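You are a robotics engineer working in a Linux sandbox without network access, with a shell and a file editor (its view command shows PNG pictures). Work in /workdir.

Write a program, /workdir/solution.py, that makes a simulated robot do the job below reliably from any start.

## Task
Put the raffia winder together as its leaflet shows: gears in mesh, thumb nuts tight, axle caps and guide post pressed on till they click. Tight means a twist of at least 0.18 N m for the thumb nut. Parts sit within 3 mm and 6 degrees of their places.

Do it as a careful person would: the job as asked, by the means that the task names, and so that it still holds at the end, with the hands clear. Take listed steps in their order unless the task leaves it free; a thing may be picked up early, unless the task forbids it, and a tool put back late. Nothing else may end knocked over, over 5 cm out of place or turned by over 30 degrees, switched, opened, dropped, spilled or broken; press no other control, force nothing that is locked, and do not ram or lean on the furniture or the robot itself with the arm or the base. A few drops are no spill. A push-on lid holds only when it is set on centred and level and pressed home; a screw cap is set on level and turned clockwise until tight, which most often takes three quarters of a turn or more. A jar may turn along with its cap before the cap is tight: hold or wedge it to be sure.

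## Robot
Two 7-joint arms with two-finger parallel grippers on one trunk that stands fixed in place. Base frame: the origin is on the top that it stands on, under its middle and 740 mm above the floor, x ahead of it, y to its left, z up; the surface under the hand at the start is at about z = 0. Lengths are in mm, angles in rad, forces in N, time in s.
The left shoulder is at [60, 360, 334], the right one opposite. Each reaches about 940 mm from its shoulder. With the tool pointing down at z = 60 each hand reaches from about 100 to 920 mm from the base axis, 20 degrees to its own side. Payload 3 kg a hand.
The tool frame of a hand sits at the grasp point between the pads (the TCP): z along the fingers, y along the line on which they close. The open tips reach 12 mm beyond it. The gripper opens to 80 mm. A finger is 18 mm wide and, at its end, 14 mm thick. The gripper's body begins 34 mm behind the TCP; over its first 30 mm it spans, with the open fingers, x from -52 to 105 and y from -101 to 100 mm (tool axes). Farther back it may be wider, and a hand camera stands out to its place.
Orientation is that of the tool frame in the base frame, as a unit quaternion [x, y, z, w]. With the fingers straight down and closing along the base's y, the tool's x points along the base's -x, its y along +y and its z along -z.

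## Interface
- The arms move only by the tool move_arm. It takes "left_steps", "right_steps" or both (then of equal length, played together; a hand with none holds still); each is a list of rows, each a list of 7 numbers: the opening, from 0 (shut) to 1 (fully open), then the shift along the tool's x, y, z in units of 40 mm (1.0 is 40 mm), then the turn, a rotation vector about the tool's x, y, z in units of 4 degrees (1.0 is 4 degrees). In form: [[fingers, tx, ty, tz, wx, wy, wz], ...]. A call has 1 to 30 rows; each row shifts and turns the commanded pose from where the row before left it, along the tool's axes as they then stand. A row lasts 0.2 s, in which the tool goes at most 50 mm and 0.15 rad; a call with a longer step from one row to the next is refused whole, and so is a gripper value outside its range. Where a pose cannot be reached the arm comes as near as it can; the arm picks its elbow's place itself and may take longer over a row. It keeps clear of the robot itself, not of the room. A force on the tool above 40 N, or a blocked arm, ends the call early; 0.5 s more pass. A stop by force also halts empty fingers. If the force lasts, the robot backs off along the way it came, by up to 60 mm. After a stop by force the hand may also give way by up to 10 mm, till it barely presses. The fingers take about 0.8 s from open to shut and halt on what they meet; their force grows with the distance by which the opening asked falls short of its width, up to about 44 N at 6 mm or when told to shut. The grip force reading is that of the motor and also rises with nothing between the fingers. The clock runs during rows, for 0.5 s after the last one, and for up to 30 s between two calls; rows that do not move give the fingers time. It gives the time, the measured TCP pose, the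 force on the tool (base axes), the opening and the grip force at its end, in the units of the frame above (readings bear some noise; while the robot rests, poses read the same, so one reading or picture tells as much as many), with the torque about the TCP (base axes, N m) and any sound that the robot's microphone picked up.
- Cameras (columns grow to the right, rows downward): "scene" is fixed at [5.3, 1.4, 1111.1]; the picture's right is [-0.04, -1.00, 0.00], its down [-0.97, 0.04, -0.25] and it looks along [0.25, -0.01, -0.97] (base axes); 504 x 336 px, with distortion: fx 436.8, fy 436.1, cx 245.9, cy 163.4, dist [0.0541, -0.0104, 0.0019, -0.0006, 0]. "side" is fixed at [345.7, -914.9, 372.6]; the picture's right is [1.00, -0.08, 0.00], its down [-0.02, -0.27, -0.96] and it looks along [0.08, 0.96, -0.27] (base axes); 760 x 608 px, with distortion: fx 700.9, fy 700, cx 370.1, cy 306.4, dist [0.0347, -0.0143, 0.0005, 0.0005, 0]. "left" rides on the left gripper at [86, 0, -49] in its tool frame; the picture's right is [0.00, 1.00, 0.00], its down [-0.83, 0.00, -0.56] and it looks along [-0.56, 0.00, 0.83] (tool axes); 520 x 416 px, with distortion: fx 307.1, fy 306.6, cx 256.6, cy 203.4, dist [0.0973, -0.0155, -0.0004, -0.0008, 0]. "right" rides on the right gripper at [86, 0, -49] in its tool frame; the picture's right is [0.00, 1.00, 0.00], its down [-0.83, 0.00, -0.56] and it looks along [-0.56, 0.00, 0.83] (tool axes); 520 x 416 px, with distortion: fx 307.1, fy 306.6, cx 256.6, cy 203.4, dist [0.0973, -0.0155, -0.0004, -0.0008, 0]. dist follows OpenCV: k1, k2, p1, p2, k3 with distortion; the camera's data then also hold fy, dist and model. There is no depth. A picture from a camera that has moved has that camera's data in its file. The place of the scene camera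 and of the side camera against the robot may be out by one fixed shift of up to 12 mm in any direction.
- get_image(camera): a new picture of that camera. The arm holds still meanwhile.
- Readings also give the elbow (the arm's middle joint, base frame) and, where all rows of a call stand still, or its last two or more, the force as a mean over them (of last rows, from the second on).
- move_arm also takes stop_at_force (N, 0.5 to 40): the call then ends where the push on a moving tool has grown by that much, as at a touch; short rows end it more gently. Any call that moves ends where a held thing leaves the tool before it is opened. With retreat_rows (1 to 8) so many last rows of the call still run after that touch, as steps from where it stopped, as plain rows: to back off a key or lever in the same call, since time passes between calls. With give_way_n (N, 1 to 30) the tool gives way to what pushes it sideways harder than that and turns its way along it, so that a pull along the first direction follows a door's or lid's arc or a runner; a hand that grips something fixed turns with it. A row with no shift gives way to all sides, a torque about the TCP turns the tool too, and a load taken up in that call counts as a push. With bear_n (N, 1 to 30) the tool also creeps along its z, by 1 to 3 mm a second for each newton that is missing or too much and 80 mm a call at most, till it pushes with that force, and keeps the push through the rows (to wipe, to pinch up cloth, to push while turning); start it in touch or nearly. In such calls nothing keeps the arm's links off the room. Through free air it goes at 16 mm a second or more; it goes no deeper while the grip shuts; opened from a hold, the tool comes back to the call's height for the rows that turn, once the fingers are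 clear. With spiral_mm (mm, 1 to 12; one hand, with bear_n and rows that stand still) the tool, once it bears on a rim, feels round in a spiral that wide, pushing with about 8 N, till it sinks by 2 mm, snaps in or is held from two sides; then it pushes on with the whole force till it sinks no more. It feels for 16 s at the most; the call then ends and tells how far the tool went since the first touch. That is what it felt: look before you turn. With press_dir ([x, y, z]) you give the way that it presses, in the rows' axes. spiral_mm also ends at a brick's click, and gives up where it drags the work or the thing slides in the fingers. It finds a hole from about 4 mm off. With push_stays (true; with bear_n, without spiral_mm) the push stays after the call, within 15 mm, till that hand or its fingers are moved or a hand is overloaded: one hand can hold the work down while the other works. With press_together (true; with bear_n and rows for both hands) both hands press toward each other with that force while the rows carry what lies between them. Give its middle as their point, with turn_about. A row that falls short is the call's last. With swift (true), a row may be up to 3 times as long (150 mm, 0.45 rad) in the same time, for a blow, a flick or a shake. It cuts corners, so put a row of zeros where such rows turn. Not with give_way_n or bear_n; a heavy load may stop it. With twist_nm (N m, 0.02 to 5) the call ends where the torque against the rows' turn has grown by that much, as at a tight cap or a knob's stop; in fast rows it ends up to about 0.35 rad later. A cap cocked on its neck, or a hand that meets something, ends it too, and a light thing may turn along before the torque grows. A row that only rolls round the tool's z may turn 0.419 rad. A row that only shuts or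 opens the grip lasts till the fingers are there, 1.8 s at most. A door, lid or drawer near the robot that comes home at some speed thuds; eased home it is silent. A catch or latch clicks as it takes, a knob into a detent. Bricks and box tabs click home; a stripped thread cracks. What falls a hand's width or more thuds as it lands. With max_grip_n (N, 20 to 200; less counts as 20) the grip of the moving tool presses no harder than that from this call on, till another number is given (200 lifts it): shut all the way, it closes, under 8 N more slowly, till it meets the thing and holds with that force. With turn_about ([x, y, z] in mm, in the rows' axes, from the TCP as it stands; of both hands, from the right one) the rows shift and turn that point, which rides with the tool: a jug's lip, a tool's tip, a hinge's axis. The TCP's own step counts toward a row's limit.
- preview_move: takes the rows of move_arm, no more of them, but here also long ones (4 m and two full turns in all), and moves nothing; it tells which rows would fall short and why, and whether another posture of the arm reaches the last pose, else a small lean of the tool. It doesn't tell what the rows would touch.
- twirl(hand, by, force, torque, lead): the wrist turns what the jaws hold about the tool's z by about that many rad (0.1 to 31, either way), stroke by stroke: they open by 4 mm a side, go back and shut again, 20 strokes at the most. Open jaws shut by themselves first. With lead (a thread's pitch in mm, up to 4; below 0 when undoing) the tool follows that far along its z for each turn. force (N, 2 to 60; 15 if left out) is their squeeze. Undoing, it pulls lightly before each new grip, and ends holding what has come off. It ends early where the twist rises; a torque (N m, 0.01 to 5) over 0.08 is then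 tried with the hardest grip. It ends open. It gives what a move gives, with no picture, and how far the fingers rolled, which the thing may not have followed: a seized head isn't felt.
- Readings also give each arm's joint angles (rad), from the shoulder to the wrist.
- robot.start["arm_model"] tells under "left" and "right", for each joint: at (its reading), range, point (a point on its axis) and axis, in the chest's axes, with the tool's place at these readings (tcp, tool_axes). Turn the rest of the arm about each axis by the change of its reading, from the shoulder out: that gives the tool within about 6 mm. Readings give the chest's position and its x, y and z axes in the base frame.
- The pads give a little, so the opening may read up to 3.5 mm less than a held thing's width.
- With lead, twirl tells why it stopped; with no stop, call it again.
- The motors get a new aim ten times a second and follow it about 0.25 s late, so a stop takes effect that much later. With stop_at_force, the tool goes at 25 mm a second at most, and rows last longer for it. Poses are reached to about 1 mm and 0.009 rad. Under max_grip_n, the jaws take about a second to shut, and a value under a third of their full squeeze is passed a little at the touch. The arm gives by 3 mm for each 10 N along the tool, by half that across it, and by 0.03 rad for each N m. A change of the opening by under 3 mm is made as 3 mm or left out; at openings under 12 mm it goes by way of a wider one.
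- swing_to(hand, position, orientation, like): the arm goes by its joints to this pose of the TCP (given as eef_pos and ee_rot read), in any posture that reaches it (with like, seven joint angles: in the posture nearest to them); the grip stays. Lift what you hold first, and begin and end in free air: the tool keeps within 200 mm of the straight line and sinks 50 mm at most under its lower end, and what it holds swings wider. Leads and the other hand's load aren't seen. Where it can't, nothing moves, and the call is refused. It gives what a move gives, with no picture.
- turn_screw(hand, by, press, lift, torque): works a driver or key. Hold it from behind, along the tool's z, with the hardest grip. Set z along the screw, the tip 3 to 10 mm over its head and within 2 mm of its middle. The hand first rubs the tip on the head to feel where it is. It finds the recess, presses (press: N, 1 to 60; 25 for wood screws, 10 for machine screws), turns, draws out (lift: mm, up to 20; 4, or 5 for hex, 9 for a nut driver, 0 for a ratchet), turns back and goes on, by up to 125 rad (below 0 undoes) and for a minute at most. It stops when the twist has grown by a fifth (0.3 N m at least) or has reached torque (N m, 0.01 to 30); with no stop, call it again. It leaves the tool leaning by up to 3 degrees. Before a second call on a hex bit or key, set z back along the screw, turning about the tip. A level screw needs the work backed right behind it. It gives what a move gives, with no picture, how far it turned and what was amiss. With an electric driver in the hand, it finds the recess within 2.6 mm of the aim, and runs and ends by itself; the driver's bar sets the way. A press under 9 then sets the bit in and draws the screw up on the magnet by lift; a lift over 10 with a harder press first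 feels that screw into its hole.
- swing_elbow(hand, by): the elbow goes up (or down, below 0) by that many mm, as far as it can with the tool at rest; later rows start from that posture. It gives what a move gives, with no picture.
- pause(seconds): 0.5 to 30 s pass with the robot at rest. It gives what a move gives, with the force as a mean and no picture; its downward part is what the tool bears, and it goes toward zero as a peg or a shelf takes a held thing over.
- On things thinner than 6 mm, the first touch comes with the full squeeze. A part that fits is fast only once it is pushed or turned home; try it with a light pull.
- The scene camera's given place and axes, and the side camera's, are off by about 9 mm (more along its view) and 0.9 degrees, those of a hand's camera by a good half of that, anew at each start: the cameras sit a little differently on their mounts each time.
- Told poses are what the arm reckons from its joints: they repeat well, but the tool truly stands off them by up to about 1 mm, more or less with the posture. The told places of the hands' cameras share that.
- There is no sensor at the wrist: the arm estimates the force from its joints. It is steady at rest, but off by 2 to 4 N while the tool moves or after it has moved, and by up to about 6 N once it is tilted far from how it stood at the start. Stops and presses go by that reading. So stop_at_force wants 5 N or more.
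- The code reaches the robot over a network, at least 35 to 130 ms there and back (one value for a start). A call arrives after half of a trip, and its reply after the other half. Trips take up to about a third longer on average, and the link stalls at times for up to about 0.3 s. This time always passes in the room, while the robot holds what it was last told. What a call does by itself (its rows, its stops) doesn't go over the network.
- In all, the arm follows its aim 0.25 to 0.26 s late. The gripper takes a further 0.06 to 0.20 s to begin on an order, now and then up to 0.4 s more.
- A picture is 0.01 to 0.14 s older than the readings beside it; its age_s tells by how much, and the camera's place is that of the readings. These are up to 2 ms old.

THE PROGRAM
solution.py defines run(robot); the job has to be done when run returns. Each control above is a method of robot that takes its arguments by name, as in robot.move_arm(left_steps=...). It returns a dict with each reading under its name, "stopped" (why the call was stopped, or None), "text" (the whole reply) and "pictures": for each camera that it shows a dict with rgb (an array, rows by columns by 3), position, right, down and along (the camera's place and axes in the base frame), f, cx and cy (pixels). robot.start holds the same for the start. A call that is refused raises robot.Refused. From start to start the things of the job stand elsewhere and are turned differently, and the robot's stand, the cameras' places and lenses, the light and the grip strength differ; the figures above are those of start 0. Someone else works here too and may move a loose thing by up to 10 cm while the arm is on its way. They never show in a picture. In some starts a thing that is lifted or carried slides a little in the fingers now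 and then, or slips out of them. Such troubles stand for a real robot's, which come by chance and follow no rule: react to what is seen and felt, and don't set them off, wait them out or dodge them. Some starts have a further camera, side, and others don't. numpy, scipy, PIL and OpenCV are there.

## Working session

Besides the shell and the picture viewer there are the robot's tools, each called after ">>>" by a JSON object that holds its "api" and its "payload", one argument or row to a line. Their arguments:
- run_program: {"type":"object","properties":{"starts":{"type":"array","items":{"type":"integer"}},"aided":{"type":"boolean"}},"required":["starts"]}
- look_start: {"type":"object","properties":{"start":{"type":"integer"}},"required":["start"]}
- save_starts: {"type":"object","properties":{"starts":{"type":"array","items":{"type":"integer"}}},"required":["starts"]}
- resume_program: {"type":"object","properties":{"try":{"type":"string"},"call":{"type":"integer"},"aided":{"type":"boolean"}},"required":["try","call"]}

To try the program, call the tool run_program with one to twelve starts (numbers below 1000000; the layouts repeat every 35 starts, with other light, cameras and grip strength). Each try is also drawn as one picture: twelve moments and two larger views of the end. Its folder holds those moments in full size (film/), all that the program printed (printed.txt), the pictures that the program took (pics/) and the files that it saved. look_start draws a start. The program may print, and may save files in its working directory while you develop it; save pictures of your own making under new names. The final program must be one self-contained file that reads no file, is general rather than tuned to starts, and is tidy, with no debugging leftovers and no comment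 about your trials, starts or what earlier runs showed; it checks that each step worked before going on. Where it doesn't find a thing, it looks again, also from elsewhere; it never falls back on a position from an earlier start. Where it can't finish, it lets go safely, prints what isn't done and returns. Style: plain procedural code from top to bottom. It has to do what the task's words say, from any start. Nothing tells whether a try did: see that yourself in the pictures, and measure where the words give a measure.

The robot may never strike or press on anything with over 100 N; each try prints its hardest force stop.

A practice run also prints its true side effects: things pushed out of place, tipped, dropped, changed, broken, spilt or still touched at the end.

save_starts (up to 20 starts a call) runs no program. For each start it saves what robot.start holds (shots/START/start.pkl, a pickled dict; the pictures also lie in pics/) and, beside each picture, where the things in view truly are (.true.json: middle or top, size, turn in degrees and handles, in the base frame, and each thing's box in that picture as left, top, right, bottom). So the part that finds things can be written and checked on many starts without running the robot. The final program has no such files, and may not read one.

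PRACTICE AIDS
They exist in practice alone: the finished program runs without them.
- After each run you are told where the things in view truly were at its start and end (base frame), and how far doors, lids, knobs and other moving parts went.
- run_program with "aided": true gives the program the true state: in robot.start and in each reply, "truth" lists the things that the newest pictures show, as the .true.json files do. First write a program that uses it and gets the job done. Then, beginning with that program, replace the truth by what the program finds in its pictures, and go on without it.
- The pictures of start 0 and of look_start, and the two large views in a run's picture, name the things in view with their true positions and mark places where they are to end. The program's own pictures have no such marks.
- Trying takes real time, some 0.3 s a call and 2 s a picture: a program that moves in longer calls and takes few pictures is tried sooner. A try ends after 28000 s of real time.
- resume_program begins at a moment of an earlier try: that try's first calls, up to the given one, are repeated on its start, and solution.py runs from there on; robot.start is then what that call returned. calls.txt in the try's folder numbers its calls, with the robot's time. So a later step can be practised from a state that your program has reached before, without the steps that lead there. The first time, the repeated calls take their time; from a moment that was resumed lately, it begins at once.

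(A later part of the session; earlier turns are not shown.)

>>> {"api": "run_program", "payload": {
  "starts": [208,209,210,211,212,213,214,215,216,217,218,219],
  "aided": true
}}

```text
start 208: the program ran to its end; ended at 2141 s after 928 calls; force stops 1, the hardest at 40 N; side effects: none; picture: runs/052_start208/film.png
truly, at the start (base frame, mm): brass bush middle [395.0, 289.0, 5.0], turned 87.0 degrees; brass bush middle [322.0, 274.0, 5.0], turned 91.0 degrees; brass bush middle [195.0, 30.0, 5.0], turned -37.0 degrees; large gear middle [463.0, -359.0, 20.0], turned 159.0 degrees; small gear middle [168.0, -161.0, 20.0], turned -14.0 degrees; middle gear middle [206.0, -268.0, 9.0], turned 10.0 degrees; pillar middle [307.0, 93.0, 14.0], turned -39.0 degrees; pillar middle [239.0, 99.0, 14.0], turned 40.0 degrees; gear guard middle [500.0, 65.0, 15.0], turned -90.0 degrees; hand wheel middle [250.0, -52.0, 20.0], turned -61.0 degrees; reel middle [239.0, 272.0, 27.0], turned 98.0 degrees; card core middle [216.0, 326.0, 24.0], turned 27.0 degrees; top flange middle [252.0, 166.0, 9.0], turned -57.0 degrees; small raffia spool middle [390.0, 388.0, 25.0], turned -130.0 degrees; thumb nut middle [220.0, -379.0, 7.0], turned -71.0 degrees; thumb nut middle [376.0, -215.0, 7.0], turned -147.0 degrees
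truly, at the end (base frame, mm): brass bush middle [385.0, -30.0, 23.0], turned 112.0 degrees; brass bush middle [385.0, 24.0, 23.0], turned 52.0 degrees; brass bush middle [385.0, 63.0, 23.0], turned -54.0 degrees; large gear middle [385.0, -30.0, 48.0], turned -86.0 degrees; small gear middle [385.0, 63.0, 48.0], turned -90.0 degrees; middle gear middle [385.0, 24.0, 37.0], turned -47.0 degrees; pillar middle [385.0, 118.0, 32.0], turned -84.0 degrees; pillar middle [385.0, -93.0, 32.0], turned 39.0 degrees; gear guard middle [384.0, 13.0, 49.0], turned -90.0 degrees; hand wheel middle [386.0, -29.0, 74.0], turned -86.0 degrees; reel middle [385.0, 63.0, 80.0], turned 89.0 degrees; card core middle [385.0, 63.0, 83.0], turned -77.0 degrees; top flange middle [385.0, 63.0, 115.0], turned -57.0 degrees; small raffia spool middle [390.0, 388.0, 25.0], turned -130.0 degrees; thumb nut middle [385.0, 117.0, 59.0], turned -52.0 degrees; thumb nut middle [385.0, -93.0, 59.0], turned -130.0 degrees
The pillar has slipped from the fingers.
The nut has slipped from the fingers.
The wheel has slipped from the fingers.
The wheel has slipped from the fingers.
The reel has slipped from the fingers.
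The core has slipped from the fingers.
The cap has slipped from the fingers.
Stopped: no cap is to be seen. Not fitted: cap, spool, post

start 209: the program ran to its end; ended at 1629 s after 666 calls; force stops 1, the hardest at 42 N; side effects: none; picture: runs/052_start209/film.png
truly, at the start (base frame, mm): brass bush middle [88.0, 94.0, 5.0], turned 130.0 degrees; brass bush middle [233.0, -18.0, 5.0], turned -171.0 degrees; brass bush middle [320.0, -457.0, 5.0], turned -95.0 degrees; large gear middle [225.0, -354.0, 20.0], turned 83.0 degrees; small gear middle [194.0, 68.0, 20.0], turned 91.0 degrees; middle gear middle [381.0, -425.0, 9.0], turned 21.0 degrees; pillar middle [207.0, -63.0, 14.0], turned -8.0 degrees; pillar middle [256.0, -223.0, 14.0], turned -30.0 degrees; gear guard middle [500.0, -135.0, 15.0], turned -90.0 degrees; hand wheel middle [494.0, -322.0, 20.0], turned 12.0 degrees; reel middle [556.0, 92.0, 27.0], turned -81.0 degrees; card core middle [370.0, 245.0, 24.0], turned 55.0 degrees; top flange middle [542.0, 197.0, 9.0], turned 132.0 degrees; small raffia spool middle [357.0, 104.0, 25.0], turned -149.0 degrees; thumb nut middle [339.0, -564.0, 7.0], turned 11.0 degrees; thumb nut middle [512.0, -515.0, 7.0], turned 53.0 degrees
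truly, at the end (base frame, mm): brass bush middle [385.0, -176.0, 23.0], turned 53.0 degrees; brass bush middle [385.0, -137.0, 23.0], turned -141.0 degrees; brass bush middle [385.0, -230.0, 23.0], turned 97.0 degrees; large gear middle [385.0, -230.0, 48.0], turned 173.0 degrees; small gear middle [385.0, -137.0, 48.0], turned 79.0 degrees; middle gear middle [385.0, -176.0, 37.0], turned 7.0 degrees; pillar middle [385.0, -293.0, 32.0], turned -21.0 degrees; pillar middle [385.0, -83.0, 32.0], turned -17.0 degrees; gear guard middle [385.0, -188.0, 49.0], turned -90.0 degrees; hand wheel middle [385.0, -230.0, 74.0], turned -97.0 degrees; reel middle [385.0, -137.0, 80.0], turned -13.0 degrees; card core middle [385.0, -137.0, 83.0], turned 26.0 degrees; top flange middle [385.0, -137.0, 115.0], turned 87.0 degrees; small raffia spool middle [384.0, 14.0, 43.0], turned -179.0 degrees; thumb nut middle [385.0, -83.0, 59.0], turned 108.0 degrees; thumb nut middle [385.0, -293.0, 59.0], turned 100.0 degrees
The bush has slipped from the fingers.
The middle gear has slipped from the fingers.
The pillar has slipped from the fingers.
The cap has slipped from the fingers.
The pillar has slipped from the fingers.
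The guard has slipped from the fingers.
The cap has slipped from the fingers.
The cap has slipped from the fingers.
The winder is put together.

start 210: the program ran to its end; ended at 2334 s after 1048 calls; force stops 0; side effects: none; picture: runs/052_start210/film.png
truly, at the start (base frame, mm): brass bush middle [229.0, -190.0, 5.0], turned 81.0 degrees; brass bush middle [347.0, 362.0, 5.0], turned 159.0 degrees; brass bush middle [308.0, -293.0, 5.0], turned -148.0 degrees; large gear middle [498.0, -368.0, 20.0], turned -146.0 degrees; small gear middle [231.0, -357.0, 20.0], turned -77.0 degrees; middle gear middle [374.0, -377.0, 9.0], turned 19.0 degrees; pillar middle [137.0, 217.0, 14.0], turned -54.0 degrees; pillar middle [178.0, 302.0, 14.0], turned -158.0 degrees; gear guard middle [500.0, 65.0, 15.0], turned -90.0 degrees; hand wheel middle [252.0, -92.0, 20.0], turned 174.0 degrees; reel middle [488.0, 344.0, 27.0], turned 20.0 degrees; card core middle [85.0, 220.0, 24.0], turned -173.0 degrees; top flange middle [216.0, 163.0, 9.0], turned -141.0 degrees; small raffia spool middle [179.0, 431.0, 25.0], turned -76.0 degrees; thumb nut middle [244.0, 78.0, 7.0], turned -33.0 degrees; thumb nut middle [393.0, -236.0, 7.0], turned 96.0 degrees
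truly, at the end (base frame, mm): brass bush middle [385.0, 24.0, 23.0], turned 52.0 degrees; brass bush middle [385.0, -30.0, 23.0], turned -109.0 degrees; large gear middle [385.0, -30.0, 48.0], turned -94.0 degrees; small gear middle [385.0, 63.0, 48.0], turned -98.0 degrees; middle gear middle [385.0, 24.0, 37.0], turned 49.0 degrees; pillar middle [385.0, -93.0, 32.0], turned -84.0 degrees; pillar middle [385.0, 117.0, 32.0], turned -84.0 degrees; gear guard middle [385.0, 13.0, 49.0], turned -90.0 degrees; hand wheel middle [385.0, -29.0, 74.0], turned -93.0 degrees; reel middle [384.0, 63.0, 80.0], turned 81.0 degrees; card core middle [384.0, 63.0, 83.0], turned -143.0 degrees; top flange middle [385.0, 63.0, 115.0], turned 174.0 degrees; small raffia spool middle [385.0, 214.0, 43.0], turned -75.0 degrees; thumb nut middle [385.0, 117.0, 59.0], turned -51.0 degrees; thumb nut middle [385.0, -93.0, 59.0], turned 152.0 degrees; axle cap middle [385.0, 63.0, 136.0], turned -176.0 degrees
The small gear has slipped from the fingers.
The middle gear has slipped from the fingers.
The large gear has slipped from the fingers.
The pillar has slipped from the fingers.
The guard has slipped from the fingers.
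The nut has slipped from the fingers.
The wheel has slipped from the fingers.
The wheel has slipped from the fingers.
The flange has slipped from the fingers.
The cap has slipped from the fingers.
The spool has slipped from the fingers.
The post has slipped from the fingers.
The winder is put together.

start 211: the program ran to its end; ended at 1388 s after 490 calls; force stops 0; side effects: none; picture: runs/052_start211/film.png
truly, at the start (base frame, mm): brass bush middle [261.0, -119.0, 5.0], turned -112.0 degrees; brass bush middle [261.0, 213.0, 5.0], turned -61.0 degrees; brass bush middle [450.0, -330.0, 5.0], turned 127.0 degrees; large gear middle [475.0, -460.0, 20.0], turned -127.0 degrees; small gear middle [134.0, -229.0, 20.0], turned 159.0 degrees; middle gear middle [220.0, -238.0, 9.0], turned 74.0 degrees; pillar middle [527.0, 101.0, 14.0], turned 176.0 degrees; pillar middle [465.0, 129.0, 14.0], turned -36.0 degrees; gear guard middle [450.0, -135.0, 15.0], turned -90.0 degrees; hand wheel middle [268.0, -392.0, 20.0], turned 138.0 degrees; reel middle [489.0, 217.0, 27.0], turned -169.0 degrees; card core middle [156.0, -142.0, 24.0], turned 25.0 degrees; top flange middle [224.0, 74.0, 9.0], turned 28.0 degrees; small raffia spool middle [328.0, 287.0, 25.0], turned 4.0 degrees; thumb nut middle [204.0, -79.0, 7.0], turned -71.0 degrees; thumb nut middle [460.0, -566.0, 7.0], turned -39.0 degrees
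truly, at the end (base frame, mm): brass bush middle [335.0, -176.0, 23.0], turned 9.0 degrees; brass bush middle [335.0, -230.0, 23.0], turned -20.0 degrees; brass bush middle [335.0, -137.0, 23.0], turned 140.0 degrees; large gear middle [335.0, -230.0, 48.0], turned -89.0 degrees; small gear middle [335.0, -137.0, 48.0], turned -90.0 degrees; middle gear middle [335.0, -176.0, 37.0], turned 67.0 degrees; pillar middle [335.0, -83.0, 32.0], turned 163.0 degrees; pillar middle [335.0, -293.0, 32.0], turned -53.0 degrees; gear guard middle [400.0, -158.0, 3.0], turned -90.0 degrees; hand wheel middle [239.0, -498.0, 20.0], turned 90.0 degrees; reel middle [489.0, 217.0, 27.0], turned -169.0 degrees; card core middle [156.0, -142.0, 24.0], turned 25.0 degrees; top flange middle [224.0, 74.0, 9.0], turned 28.0 degrees; small raffia spool middle [328.0, 287.0, 25.0], turned 4.0 degrees; thumb nut middle [204.0, -79.0, 7.0], turned -71.0 degrees; thumb nut middle [460.0, -566.0, 7.0], turned -39.0 degrees
The small gear has slipped from the fingers.
The middle gear has slipped from the fingers.
The pillar has slipped from the fingers.
The wheel has slipped from the fingers.
The pillar has slipped from the fingers.
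The pillar has slipped from the fingers.
The guard has slipped from the fingers.
Stopped: the guard cannot be gripped. Not fitted: guard, nut, nut, wheel, reel, core, flange, cap, cap, spool, post

start 212: the program ran to its end; ended at 1567 s after 680 calls; force stops 0; side effects: none; picture: runs/052_start212/film.png
truly, at the start (base frame, mm): brass bush middle [160.0, 258.0, 5.0], turned 166.0 degrees; brass bush middle [460.0, 21.0, 5.0], turned -16.0 degrees; brass bush middle [202.0, 6.0, 5.0], turned -143.0 degrees; large gear middle [636.0, -344.0, 20.0], turned 164.0 degrees; small gear middle [327.0, -280.0, 20.0], turned -123.0 degrees; middle gear middle [249.0, -60.0, 9.0], turned -161.0 degrees; pillar middle [444.0, -25.0, 14.0], turned 160.0 degrees; pillar middle [253.0, 209.0, 14.0], turned 24.0 degrees; gear guard middle [500.0, -35.0, 15.0], turned -90.0 degrees; hand wheel middle [434.0, -276.0, 20.0], turned -153.0 degrees; reel middle [408.0, 218.0, 27.0], turned -60.0 degrees; card core middle [97.0, -26.0, 24.0], turned 65.0 degrees; top flange middle [263.0, 99.0, 9.0], turned 51.0 degrees; small raffia spool middle [454.0, 311.0, 25.0], turned 174.0 degrees; thumb nut middle [295.0, -151.0, 7.0], turned 153.0 degrees; thumb nut middle [299.0, -451.0, 7.0], turned 14.0 degrees
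truly, at the end (base frame, mm): brass bush middle [385.0, -130.0, 23.0], turned -172.0 degrees; brass bush middle [385.0, -37.0, 23.0], turned 35.0 degrees; brass bush middle [385.0, -76.0, 23.0], turned -140.0 degrees; large gear middle [385.0, -130.0, 48.0], turned 179.0 degrees; small gear middle [385.0, -37.0, 48.0], turned -97.0 degrees; middle gear middle [385.0, -76.0, 37.0], turned -177.0 degrees; pillar middle [385.0, -193.0, 32.0], turned -95.0 degrees; pillar middle [385.0, 17.0, 32.0], turned -83.0 degrees; gear guard middle [385.0, -88.0, 49.0], turned -90.0 degrees; hand wheel middle [385.0, -130.0, 74.0], turned -91.0 degrees; reel middle [385.0, -37.0, 80.0], turned -9.0 degrees; card core middle [386.0, -37.0, 83.0], turned 34.0 degrees; top flange middle [385.0, -37.0, 115.0], turned 22.0 degrees; small raffia spool middle [386.0, 114.0, 43.0], turned 144.0 degrees; thumb nut middle [385.0, -193.0, 59.0], turned -164.0 degrees; thumb nut middle [385.0, 17.0, 59.0], turned 115.0 degrees
The bush has slipped from the fingers.
The pillar has slipped from the fingers.
The guard has slipped from the fingers.
The nut has slipped from the fingers.
The wheel has slipped from the fingers.
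The flange has slipped from the fingers.
The cap has slipped from the fingers.
The post has slipped from the fingers.
The winder is put together.

start 213: the program ran to its end; ended at 3800 s after 964 calls; force stops 0; side effects: none; picture: runs/052_start213/film.png
truly, at the start (base frame, mm): brass bush middle [214.0, -291.0, 5.0], turned 56.0 degrees; brass bush middle [227.0, -22.0, 5.0], turned -132.0 degrees; brass bush middle [233.0, -201.0, 5.0], turned 157.0 degrees; large gear middle [354.0, -610.0, 20.0], turned 156.0 degrees; small gear middle [273.0, -248.0, 20.0], turned -4.0 degrees; middle gear middle [282.0, -399.0, 9.0], turned -148.0 degrees; pillar middle [174.0, -239.0, 14.0], turned 157.0 degrees; pillar middle [445.0, -220.0, 14.0], turned -72.0 degrees; gear guard middle [500.0, -235.0, 15.0], turned -90.0 degrees; hand wheel middle [606.0, -570.0, 20.0], turned -180.0 degrees; reel middle [344.0, 64.0, 27.0], turned -70.0 degrees; card core middle [156.0, -150.0, 24.0], turned 156.0 degrees; top flange middle [450.0, 90.0, 9.0], turned 62.0 degrees; small raffia spool middle [148.0, -53.0, 25.0], turned 139.0 degrees; thumb nut middle [446.0, -320.0, 7.0], turned 73.0 degrees; thumb nut middle [420.0, -489.0, 7.0], turned 133.0 degrees
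truly, at the end (base frame, mm): brass bush middle [385.0, -330.0, 23.0], turned 7.0 degrees; brass bush middle [385.0, -237.0, 23.0], turned 172.0 degrees; brass bush middle [385.0, -276.0, 23.0], turned 63.0 degrees; large gear middle [415.0, -419.0, 30.0], turned -104.0 degrees; small gear middle [385.0, -237.0, 48.0], turned 102.0 degrees; middle gear middle [385.0, -276.0, 37.0], turned -165.0 degrees; pillar middle [174.0, -239.0, 14.0], turned 157.0 degrees; pillar middle [445.0, -220.0, 14.0], turned -72.0 degrees; gear guard middle [500.0, -235.0, 15.0], turned -90.0 degrees; hand wheel middle [606.0, -570.0, 20.0], turned -180.0 degrees; reel middle [344.0, 64.0, 27.0], turned -70.0 degrees; card core middle [156.0, -150.0, 24.0], turned 156.0 degrees; top flange middle [450.0, 90.0, 9.0], turned 62.0 degrees; small raffia spool middle [148.0, -53.0, 25.0], turned 139.0 degrees; thumb nut middle [447.0, -317.0, 7.0], turned 74.0 degrees; thumb nut middle [420.0, -489.0, 7.0], turned 133.0 degrees
The large gear has slipped from the fingers.
Stopped: the large gear does not stay in the fingers. Not fitted: large gear, pillar, pillar, guard, nut, nut, wheel, reel, core, flange, cap, cap, spool, post

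start 214: the program ran to its end; ended at 1189 s after 532 calls; force stops 0; side effects: none; picture: runs/052_start214/film.png
truly, at the start (base frame, mm): brass bush middle [369.0, 218.0, 5.0], turned -5.0 degrees; brass bush middle [456.0, -49.0, 5.0], turned -37.0 degrees; brass bush middle [144.0, -4.0, 5.0], turned -153.0 degrees; large gear middle [207.0, -262.0, 20.0], turned 115.0 degrees; small gear middle [272.0, -371.0, 20.0], turned -153.0 degrees; middle gear middle [132.0, -115.0, 9.0], turned 7.0 degrees; pillar middle [202.0, 36.0, 14.0], turned 149.0 degrees; pillar middle [448.0, -159.0, 14.0], turned 74.0 degrees; gear guard middle [500.0, -35.0, 15.0], turned -90.0 degrees; hand wheel middle [602.0, -347.0, 20.0], turned -68.0 degrees; reel middle [287.0, 367.0, 27.0], turned 14.0 degrees; card core middle [258.0, -37.0, 24.0], turned 151.0 degrees; top flange middle [394.0, 319.0, 9.0], turned -95.0 degrees; small raffia spool middle [445.0, 218.0, 25.0], turned -154.0 degrees; thumb nut middle [481.0, -343.0, 7.0], turned 82.0 degrees; thumb nut middle [455.0, -280.0, 7.0], turned -85.0 degrees
truly, at the end (base frame, mm): brass bush middle [385.0, -76.0, 23.0], turned 144.0 degrees; brass bush middle [385.0, -130.0, 23.0], turned 95.0 degrees; brass bush middle [385.0, -37.0, 23.0], turned -48.0 degrees; large gear middle [385.0, -130.0, 48.0], turned 180.0 degrees; small gear middle [385.0, -37.0, 48.0], turned 58.0 degrees; middle gear middle [385.0, -76.0, 37.0], turned -23.0 degrees; pillar middle [385.0, -193.0, 32.0], turned 113.0 degrees; pillar middle [385.0, 17.0, 32.0], turned 131.0 degrees; gear guard middle [385.0, -88.0, 49.0], turned -90.0 degrees; hand wheel middle [385.0, -129.0, 74.0], turned -90.0 degrees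; reel middle [385.0, -37.0, 80.0], turned -31.0 degrees; card core middle [384.0, -37.0, 83.0], turned 166.0 degrees; top flange middle [385.0, -37.0, 115.0], turned -125.0 degrees; small raffia spool middle [385.0, 113.0, 43.0], turned -168.0 degrees; thumb nut middle [385.0, -193.0, 59.0], turned 160.0 degrees; thumb nut middle [385.0, 17.0, 59.0], turned 17.0 degrees
The bush has slipped from the fingers.
The small gear has slipped from the fingers.
The pillar has slipped from the fingers.
The wheel has slipped from the fingers.
The spool has slipped from the fingers.
The winder is put together.

start 215: the program ran to its end; ended at 4579 s after 1686 calls; force stops 0; side effects: none; picture: runs/052_start215/film.png
truly, at the start (base frame, mm): brass bush middle [251.0, 100.0, 5.0], turned 133.0 degrees; brass bush middle [236.0, -19.0, 5.0], turned -168.0 degrees; brass bush middle [252.0, 33.0, 5.0], turned 66.0 degrees; large gear middle [336.0, -316.0, 20.0], turned 20.0 degrees; small gear middle [288.0, -100.0, 20.0], turned -148.0 degrees; middle gear middle [526.0, -461.0, 9.0], turned 135.0 degrees; pillar middle [211.0, 69.0, 14.0], turned 87.0 degrees; pillar middle [306.0, 64.0, 14.0], turned 85.0 degrees; gear guard middle [500.0, -35.0, 15.0], turned -90.0 degrees; hand wheel middle [536.0, -329.0, 20.0], turned -3.0 degrees; reel middle [148.0, -37.0, 27.0], turned 48.0 degrees; card core middle [288.0, 282.0, 24.0], turned 68.0 degrees; top flange middle [304.0, 357.0, 9.0], turned -18.0 degrees; small raffia spool middle [532.0, 280.0, 25.0], turned 46.0 degrees; thumb nut middle [442.0, -39.0, 7.0], turned 146.0 degrees; thumb nut middle [150.0, -165.0, 7.0], turned -128.0 degrees
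truly, at the end (base frame, mm): brass bush middle [385.0, -130.0, 23.0], turned 8.0 degrees; brass bush middle [385.0, -37.0, 23.0], turned 176.0 degrees; brass bush middle [385.0, -76.0, 23.0], turned 96.0 degrees; large gear middle [385.0, -130.0, 48.0], turned 89.0 degrees; small gear middle [385.0, -37.0, 48.0], turned 87.0 degrees; middle gear middle [385.0, -76.0, 37.0], turned 92.0 degrees; pillar middle [385.0, 17.0, 32.0], turned 83.0 degrees; pillar middle [385.0, -193.0, 32.0], turned 83.0 degrees; gear guard middle [385.0, -88.0, 49.0], turned -90.0 degrees; hand wheel middle [385.0, -130.0, 74.0], turned -91.0 degrees; reel middle [385.0, -37.0, 81.0], turned 86.0 degrees; card core middle [162.0, 354.0, 17.0], turned -3.0 degrees; top flange middle [304.0, 357.0, 9.0], turned -18.0 degrees; small raffia spool middle [532.0, 280.0, 25.0], turned 46.0 degrees; thumb nut middle [385.0, 17.0, 59.0], turned 162.0 degrees; thumb nut middle [385.0, -193.0, 59.0], turned -111.0 degrees
The bush has slipped from the fingers.
The guard has slipped from the fingers.
The nut has slipped from the fingers.
The nut has slipped from the fingers.
The wheel has slipped from the fingers.
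The reel has slipped from the fingers.
The core has slipped from the fingers.
Stopped: the core cannot be gripped. Not fitted: core, flange, cap, cap, spool, post

start 216: the program ran to its end; ended at 1410 s after 644 calls; force stops 0; side effects: none; picture: runs/052_start216/film.png
truly, at the start (base frame, mm): brass bush middle [322.0, 106.0, 5.0], turned 74.0 degrees; brass bush middle [469.0, 349.0, 5.0], turned 112.0 degrees; brass bush middle [461.0, 19.0, 5.0], turned 39.0 degrees; large gear middle [253.0, -157.0, 20.0], turned -164.0 degrees; small gear middle [137.0, 153.0, 20.0], turned -62.0 degrees; middle gear middle [281.0, 222.0, 9.0], turned -113.0 degrees; pillar middle [234.0, 434.0, 14.0], turned -90.0 degrees; pillar middle [306.0, -81.0, 14.0], turned 43.0 degrees; gear guard middle [500.0, 65.0, 15.0], turned -90.0 degrees; hand wheel middle [420.0, -156.0, 20.0], turned 62.0 degrees; reel middle [320.0, 362.0, 27.0], turned -35.0 degrees; card core middle [350.0, 515.0, 24.0], turned -143.0 degrees; top flange middle [164.0, 40.0, 9.0], turned -137.0 degrees; small raffia spool middle [546.0, 409.0, 25.0], turned 95.0 degrees; thumb nut middle [304.0, -242.0, 7.0], turned 119.0 degrees; thumb nut middle [296.0, -5.0, 7.0], turned -140.0 degrees
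truly, at the end (base frame, mm): brass bush middle [385.0, 63.0, 23.0], turned -72.0 degrees; brass bush middle [385.0, -30.0, 23.0], turned 112.0 degrees; brass bush middle [385.0, 24.0, 23.0], turned -22.0 degrees; large gear middle [385.0, -30.0, 48.0], turned 175.0 degrees; small gear middle [385.0, 63.0, 48.0], turned -102.0 degrees; middle gear middle [385.0, 24.0, 37.0], turned -128.0 degrees; pillar middle [385.0, -93.0, 32.0], turned 139.0 degrees; pillar middle [385.0, 117.0, 32.0], turned 80.0 degrees; gear guard middle [385.0, 12.0, 49.0], turned -90.0 degrees; hand wheel middle [385.0, -30.0, 74.0], turned -95.0 degrees; reel middle [385.0, 63.0, 80.0], turned -14.0 degrees; card core middle [384.0, 62.0, 83.0], turned 142.0 degrees; top flange middle [385.0, 63.0, 115.0], turned -65.0 degrees; small raffia spool middle [386.0, 213.0, 43.0], turned 44.0 degrees; thumb nut middle [385.0, 117.0, 59.0], turned -177.0 degrees; thumb nut middle [385.0, -93.0, 59.0], turned -85.0 degrees
The bush has slipped from the fingers.
The pillar has slipped from the fingers.
The guard has slipped from the fingers.
The wheel has slipped from the fingers.
The spool has slipped from the fingers.
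The post has slipped from the fingers.
Stopped: no post is to be seen. Not fitted: post

start 217: the program ran to its end; ended at 55 s after 31 calls; force stops 0; side effects: none; picture: runs/052_start217/film.png
truly, at the start (base frame, mm): brass bush middle [346.0, 1.0, 5.0], turned 156.0 degrees; brass bush middle [229.0, 172.0, 5.0], turned 10.0 degrees; brass bush middle [174.0, 70.0, 5.0], turned -129.0 degrees; large gear middle [10.0, -177.0, 20.0], turned 65.0 degrees; small gear middle [242.0, -160.0, 20.0], turned 85.0 degrees; middle gear middle [85.0, 143.0, 9.0], turned -31.0 degrees; pillar middle [467.0, 254.0, 14.0], turned -80.0 degrees; pillar middle [384.0, 30.0, 14.0], turned -170.0 degrees; gear guard middle [400.0, -25.0, 15.0], turned -135.0 degrees; hand wheel middle [100.0, -68.0, 20.0], turned -55.0 degrees; reel middle [656.0, 239.0, 27.0], turned -140.0 degrees; card core middle [417.0, 439.0, 24.0], turned -30.0 degrees; top flange middle [308.0, 286.0, 9.0], turned 118.0 degrees; small raffia spool middle [534.0, 443.0, 25.0], turned -50.0 degrees; thumb nut middle [-62.0, -55.0, 7.0], turned 138.0 degrees; thumb nut middle [146.0, -222.0, 7.0], turned 100.0 degrees
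truly, at the end (base frame, mm): brass bush middle [346.0, 1.0, 5.0], turned 156.0 degrees; brass bush middle [229.0, 172.0, 5.0], turned 10.0 degrees; brass bush middle [174.0, 70.0, 5.0], turned -129.0 degrees; large gear middle [10.0, -177.0, 20.0], turned 65.0 degrees; small gear middle [242.0, -160.0, 20.0], turned 85.0 degrees; middle gear middle [85.0, 143.0, 9.0], turned -31.0 degrees; pillar middle [467.0, 254.0, 14.0], turned -80.0 degrees; pillar middle [384.0, 30.0, 14.0], turned -170.0 degrees; gear guard middle [400.0, -25.0, 15.0], turned -135.0 degrees; hand wheel middle [100.0, -68.0, 20.0], turned -55.0 degrees; reel middle [656.0, 239.0, 27.0], turned -140.0 degrees; card core middle [417.0, 439.0, 24.0], turned -30.0 degrees; top flange middle [308.0, 286.0, 9.0], turned 118.0 degrees; small raffia spool middle [534.0, 443.0, 25.0], turned -50.0 degrees; thumb nut middle [-62.0, -55.0, 7.0], turned 138.0 degrees; thumb nut middle [146.0, -222.0, 7.0], turned 100.0 degrees
Stopped: the right arm keeps being stopped on its way. Not fitted: bush, bush, bush, small gear, middle gear, large gear, pillar, pillar, guard, nut, nut, wheel, reel, core, flange, cap, cap, spool, post
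While clearing the right hand: the right arm keeps being stopped on its way.

start 218: the program ran to its end; ended at 714 s after 236 calls; force stops 0; side effects: none; picture: runs/052_start218/film.png
truly, at the start (base frame, mm): brass bush middle [219.0, -205.0, 5.0], turned 117.0 degrees; brass bush middle [355.0, 234.0, 5.0], turned 3.0 degrees; brass bush middle [491.0, 108.0, 5.0], turned -158.0 degrees; large gear middle [233.0, -7.0, 20.0], turned -169.0 degrees; small gear middle [277.0, 112.0, 20.0], turned 98.0 degrees; middle gear middle [213.0, -275.0, 9.0], turned -133.0 degrees; pillar middle [296.0, -82.0, 14.0], turned -73.0 degrees; pillar middle [123.0, 177.0, 14.0], turned -143.0 degrees; gear guard middle [500.0, -35.0, 15.0], turned -90.0 degrees; hand wheel middle [429.0, -311.0, 20.0], turned -171.0 degrees; reel middle [240.0, 355.0, 27.0], turned -113.0 degrees; card core middle [325.0, 419.0, 24.0], turned -137.0 degrees; top flange middle [607.0, 331.0, 9.0], turned -93.0 degrees; small raffia spool middle [459.0, 226.0, 25.0], turned -14.0 degrees; thumb nut middle [229.0, -98.0, 7.0], turned -158.0 degrees; thumb nut middle [347.0, -415.0, 7.0], turned 68.0 degrees
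truly, at the end (base frame, mm): brass bush middle [385.0, -76.0, 23.0], turned 165.0 degrees; brass bush middle [385.0, -37.0, 23.0], turned -17.0 degrees; brass bush middle [475.0, 126.0, 5.0], turned -155.0 degrees; large gear middle [233.0, -7.0, 20.0], turned -169.0 degrees; small gear middle [277.0, 112.0, 20.0], turned 98.0 degrees; middle gear middle [213.0, -275.0, 9.0], turned -133.0 degrees; pillar middle [296.0, -82.0, 14.0], turned -73.0 degrees; pillar middle [123.0, 177.0, 14.0], turned -143.0 degrees; gear guard middle [448.0, 26.0, 12.0], turned -88.0 degrees; hand wheel middle [429.0, -311.0, 20.0], turned -171.0 degrees; reel middle [240.0, 355.0, 27.0], turned -113.0 degrees; card core middle [325.0, 419.0, 24.0], turned -137.0 degrees; top flange middle [607.0, 331.0, 9.0], turned -93.0 degrees; small raffia spool middle [459.0, 226.0, 25.0], turned -14.0 degrees; thumb nut middle [229.0, -98.0, 7.0], turned -158.0 degrees; thumb nut middle [347.0, -415.0, 7.0], turned 68.0 degrees
The bush has slipped from the fingers.
The guard has slipped from the fingers.
Stopped: the bush cannot be gripped. Not fitted: bush, small gear, middle gear, large gear, pillar, pillar, guard, nut, nut, wheel, reel, core, flange, cap, cap, spool, post

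start 219: the program ran to its end; ended at 1242 s after 598 calls; force stops 2, the hardest at 40 N; side effects: none; picture: runs/052_start219/film.png
truly, at the start (base frame, mm): brass bush middle [252.0, 170.0, 5.0], turned -52.0 degrees; brass bush middle [317.0, -26.0, 5.0], turned 106.0 degrees; brass bush middle [303.0, -111.0, 5.0], turned -122.0 degrees; large gear middle [398.0, -470.0, 20.0], turned 113.0 degrees; small gear middle [165.0, -229.0, 20.0], turned 65.0 degrees; middle gear middle [281.0, 67.0, 9.0], turned 94.0 degrees; pillar middle [172.0, 56.0, 14.0], turned -76.0 degrees; pillar middle [206.0, 180.0, 14.0], turned 152.0 degrees; gear guard middle [500.0, -35.0, 15.0], turned -90.0 degrees; hand wheel middle [485.0, -263.0, 20.0], turned -167.0 degrees; reel middle [527.0, 378.0, 27.0], turned 94.0 degrees; card core middle [131.0, 168.0, 24.0], turned -27.0 degrees; top flange middle [400.0, 351.0, 9.0], turned -12.0 degrees; small raffia spool middle [533.0, 228.0, 25.0], turned -62.0 degrees; thumb nut middle [267.0, -53.0, 7.0], turned 30.0 degrees; thumb nut middle [528.0, -402.0, 7.0], turned 167.0 degrees
truly, at the end (base frame, mm): brass bush middle [385.0, -76.0, 23.0], turned -82.0 degrees; brass bush middle [385.0, -130.0, 23.0], turned -145.0 degrees; brass bush middle [385.0, -37.0, 23.0], turned -159.0 degrees; large gear middle [385.0, -130.0, 48.0], turned -175.0 degrees; small gear middle [385.0, -37.0, 48.0], turned 98.0 degrees; middle gear middle [385.0, -76.0, 37.0], turned 61.0 degrees; pillar middle [385.0, 18.0, 32.0], turned -76.0 degrees; pillar middle [385.0, -193.0, 32.0], turned 77.0 degrees; gear guard middle [385.0, -88.0, 49.0], turned -90.0 degrees; hand wheel middle [385.0, -129.0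, 74.0], turned -85.0 degrees; reel middle [385.0, -37.0, 80.0], turned 97.0 degrees; card core middle [385.0, -36.0, 83.0], turned 3.0 degrees; top flange middle [385.0, -37.0, 115.0], turned -76.0 degrees; small raffia spool middle [385.0, 114.0, 43.0], turned -40.0 degrees; thumb nut middle [385.0, 17.0, 59.0], turned 105.0 degrees; thumb nut middle [385.0, -193.0, 59.0], turned -18.0 degrees
The cap has slipped from the fingers.
The spool has slipped from the fingers.
Stopped: no post is to be seen. Not fitted: post
```

```bash
cd /workdir; cut -c1-260 runs/052_start217/dev.txt; tail -12 runs/052_start217/calls.txt | cut -c1-200; echo; sed -n '/===== 17/,$p' runs/052_start219/dev.txt | grep -v "ELBOW" | cut -c1-230 | head -60
```

```text
[18] ELBOW right [ 0.3 -0.7  1.9  1.7  0.1  2.  -0.7] [-168.9, -338.9, 566.1]
[20]   swing r [-182.5  -42.5  267.3] F [ 0.3 -0.8 -1.6] Mz 0.07 w 80.0 |  | right hand out of reach, approached as far as the arm can: row 1
[23]   move_ r [ -61.  -118.7  291.2] F [ 2.2 -0.3  0.4] Mz -0.05 w 80.0 | row 15 (right hand): the arm was blocked (upper arm on something outside); the comma | the right upper arm leant on something, up to 113 N hardest press of base, trunk or arm so far: 11
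[24]   move_ r [ -60.6 -118.4  350.6] F [ 0.5  0.7 -1.6] Mz 0.03 w 80.0 |  | hardest press of base, trunk or arm so far: 112 N
[26]   move_ r [ -58.5 -116.   350.1] F [1.4 0.4 1.2] Mz 0.07 w 80.0 | row 4 (right hand): the arm was blocked (upper arm on something outside); the comman | the right upper arm leant on something, up to 107 N hardest press of base, trunk or arm so far: 112 N
[27]   move_ r [ -58.7 -115.5  409.4] F [ 2.   1.3 -2.1] Mz 0.14 w 80.0 |  | hardest press of base, trunk or arm so far: 112 N
[29]   move_ r [ -35.  -119.2  409.1] F [1.6 1.1 0.9] Mz 0.04 w 80.0 | row 5 (right hand): the arm was blocked (upper arm on something outside); the comman | the right upper arm leant on something, up to 71 N hardest press of base, trunk or arm so far: 112 N
[31]   move_ r [ -16.2 -107.5  419.5] F [0.  0.8 1. ] Mz 0.01 w 80.0 | row 5 (right hand): the arm was blocked (upper arm on something outside); the comman | the right upper arm leant on something, up to 44 N hardest press of base, trunk or arm so far: 112 N
[31] end t 55.4 cpu 9
20 34.4 s swing_elbow
21 34.5 s get_image
22 36.4 s preview_move
23 41.1 s move_arm
24 44.3 s move_arm
25 44.8 s preview_move
26 46.9 s move_arm
27 50.1 s move_arm
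28 50.2 s preview_move
29 53.1 s move_arm
30 53.2 s preview_move
31 55.4 s move_arm

[420] ===== 17 spool t 901.8
[428] pick spool [532.6 227.3  -0.2] l491 y16 t0 ro0 score 0.75 True w 51.0 err [-0.4 -0.7 -0.3] tilt 0
[430] DROP spool [486.5 179.8 169.5] kit [101.9 214.5 169.5] 21
[431]   move_ l [486.5 179.8 169.4] F [ 0.3  0.6 -0.8] Mz -0.24 w 65.0 |  | heard: thud
[435] on pin [0.2 0.  0.2] yaw 0.1 match 0.02 err [ -90.1 -396.8   18.1] tilt 90
[435] on pin [-0.1 -0.3 11.8] yaw 0.1 match 0.02 err [ -90.4 -397.1   29.7] tilt 90
[435] on pin [-0.1 -0.3 11.8] yaw 0.1 match 0.02 err [ -90.4 -397.1   29.7] tilt 90
[435] stuck False
[435] caught False
[435] search ['spool'] []
[451] found [([467.0, 534.0, 25.0], 90, 0.62, 'err [-0.7 -0.1  0.3] tilt 90')]
[457] pick spool [468.4 532.6  25.1] l440 y-93 t53 ro0 score 0.62 True LEAN 90 w 51.5 err [ 0.7 -1.2  0.1] tilt 90
[460]   move_ l [464.3 384.2  33.2] F [ 0.9  0.9 -0.6] Mz -0.16 w 51.5 | row 8 (left hand): the force on the tool changed by as much as was asked; the comman | 
[462] set down True [464.4 384.4  84. ] l405 y-138 t-28 ro-0
[462] search ['spool'] []
[466] found [([462.0, 382.0, -0.0], 0, 0.58, '')]
[472] pick spool [462.  382.   -0.3] l402 y-3 t0 ro0 score 0.58 True w 50.8 
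[475] grip 0.44 moved [-1.  -0.  -0.1] [-0.  -0.1 -0. ] err [ 0.1  0.3 -0.6] tilt 180
[475] over l407 y-67 t0 ro0 seat [385.3 114.2  18.1] shift [0.7 0.8 0.1]
[479] lowered True 17.6 off [-0.2 -1. ]
[482] on pin [-0.1 -0.1 -1.4] yaw -105.1 match 0.62 err [ 0.2  0.  -1.4] tilt 180
[482] on pin [-0.4  0.5 18.6] yaw -105.1 match 0.14 err [-0.1  0.6 18.5] tilt 180
[482] confirm True seat yaw -105.1
[482] ===== 18 post t 1026.5
[485] pick post [483.3 157.8  -0.1] l471 y11 t0 ro0 score 1 False w 34.9 
[485] search ['post'] []
[495] find post 3 [199.7  80.1  36.1] [-31.7 -30.3  16.2] 0.25 70 
[498]   swing l [501.6  -9.2 214. ] F [ 0.8  1.9 -0.9] Mz -0.13 w 80.0 |  | left hand out of reach, approached as far as the arm can: row 1
[505] find post 3 [ 30.2 -12.6  52.3] [-15.8 -44.    1.3] 0.32 88 
[514] find post 3 [196.1 230.3   9.2] [-15.5 -44.    2.3] 0.22 87 
[523] find post 3 [22.6 88.3 39.9] [-18.5 -35.4  24.2] 0.36 59 
[532] find post 3 [-22.1  24.   34.7] [10.1 43.2 14.8] 0.29 72 
[541] find post 3 [ 85.4 202.7  20. ] [-40.7 -20.8 -10. ] 0.18 102 
[541] found []
[541] search ['post'] []
[550] find post 3 [199.5  79.9  33.6] [-30.4 -33.5  11.7] 0.26 76 
[559] find post 3 [ 29.8 -12.7  51.4] [-15.6 -44.1   1.5] 0.33 88 
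[568] find post 3 [175.  160.6   9.2] [12.  45.1  2.3] 0.23 87 
[577] find post 3 [-27.   90.5  47.8] [ 14.2 -44.4   3.2] 0.29 86 
[586] find post 3 [-27.3  22.9  42.1] [14.4 43.8  7.7] 0.28 81 
[595] find post 3 [ 86.8 207.4  20.1] [-42.2 -17.7  -9.7] 0.19 102 
[595] found []
[598]   swing l [288.3 687.8 329. ] F [-0.1 -1.4 -1.1] Mz -0.08 w 80.0 |  | left hand out of reach, approached as far as the arm can: row 1
[598] end t 1242.4 cpu 184
```

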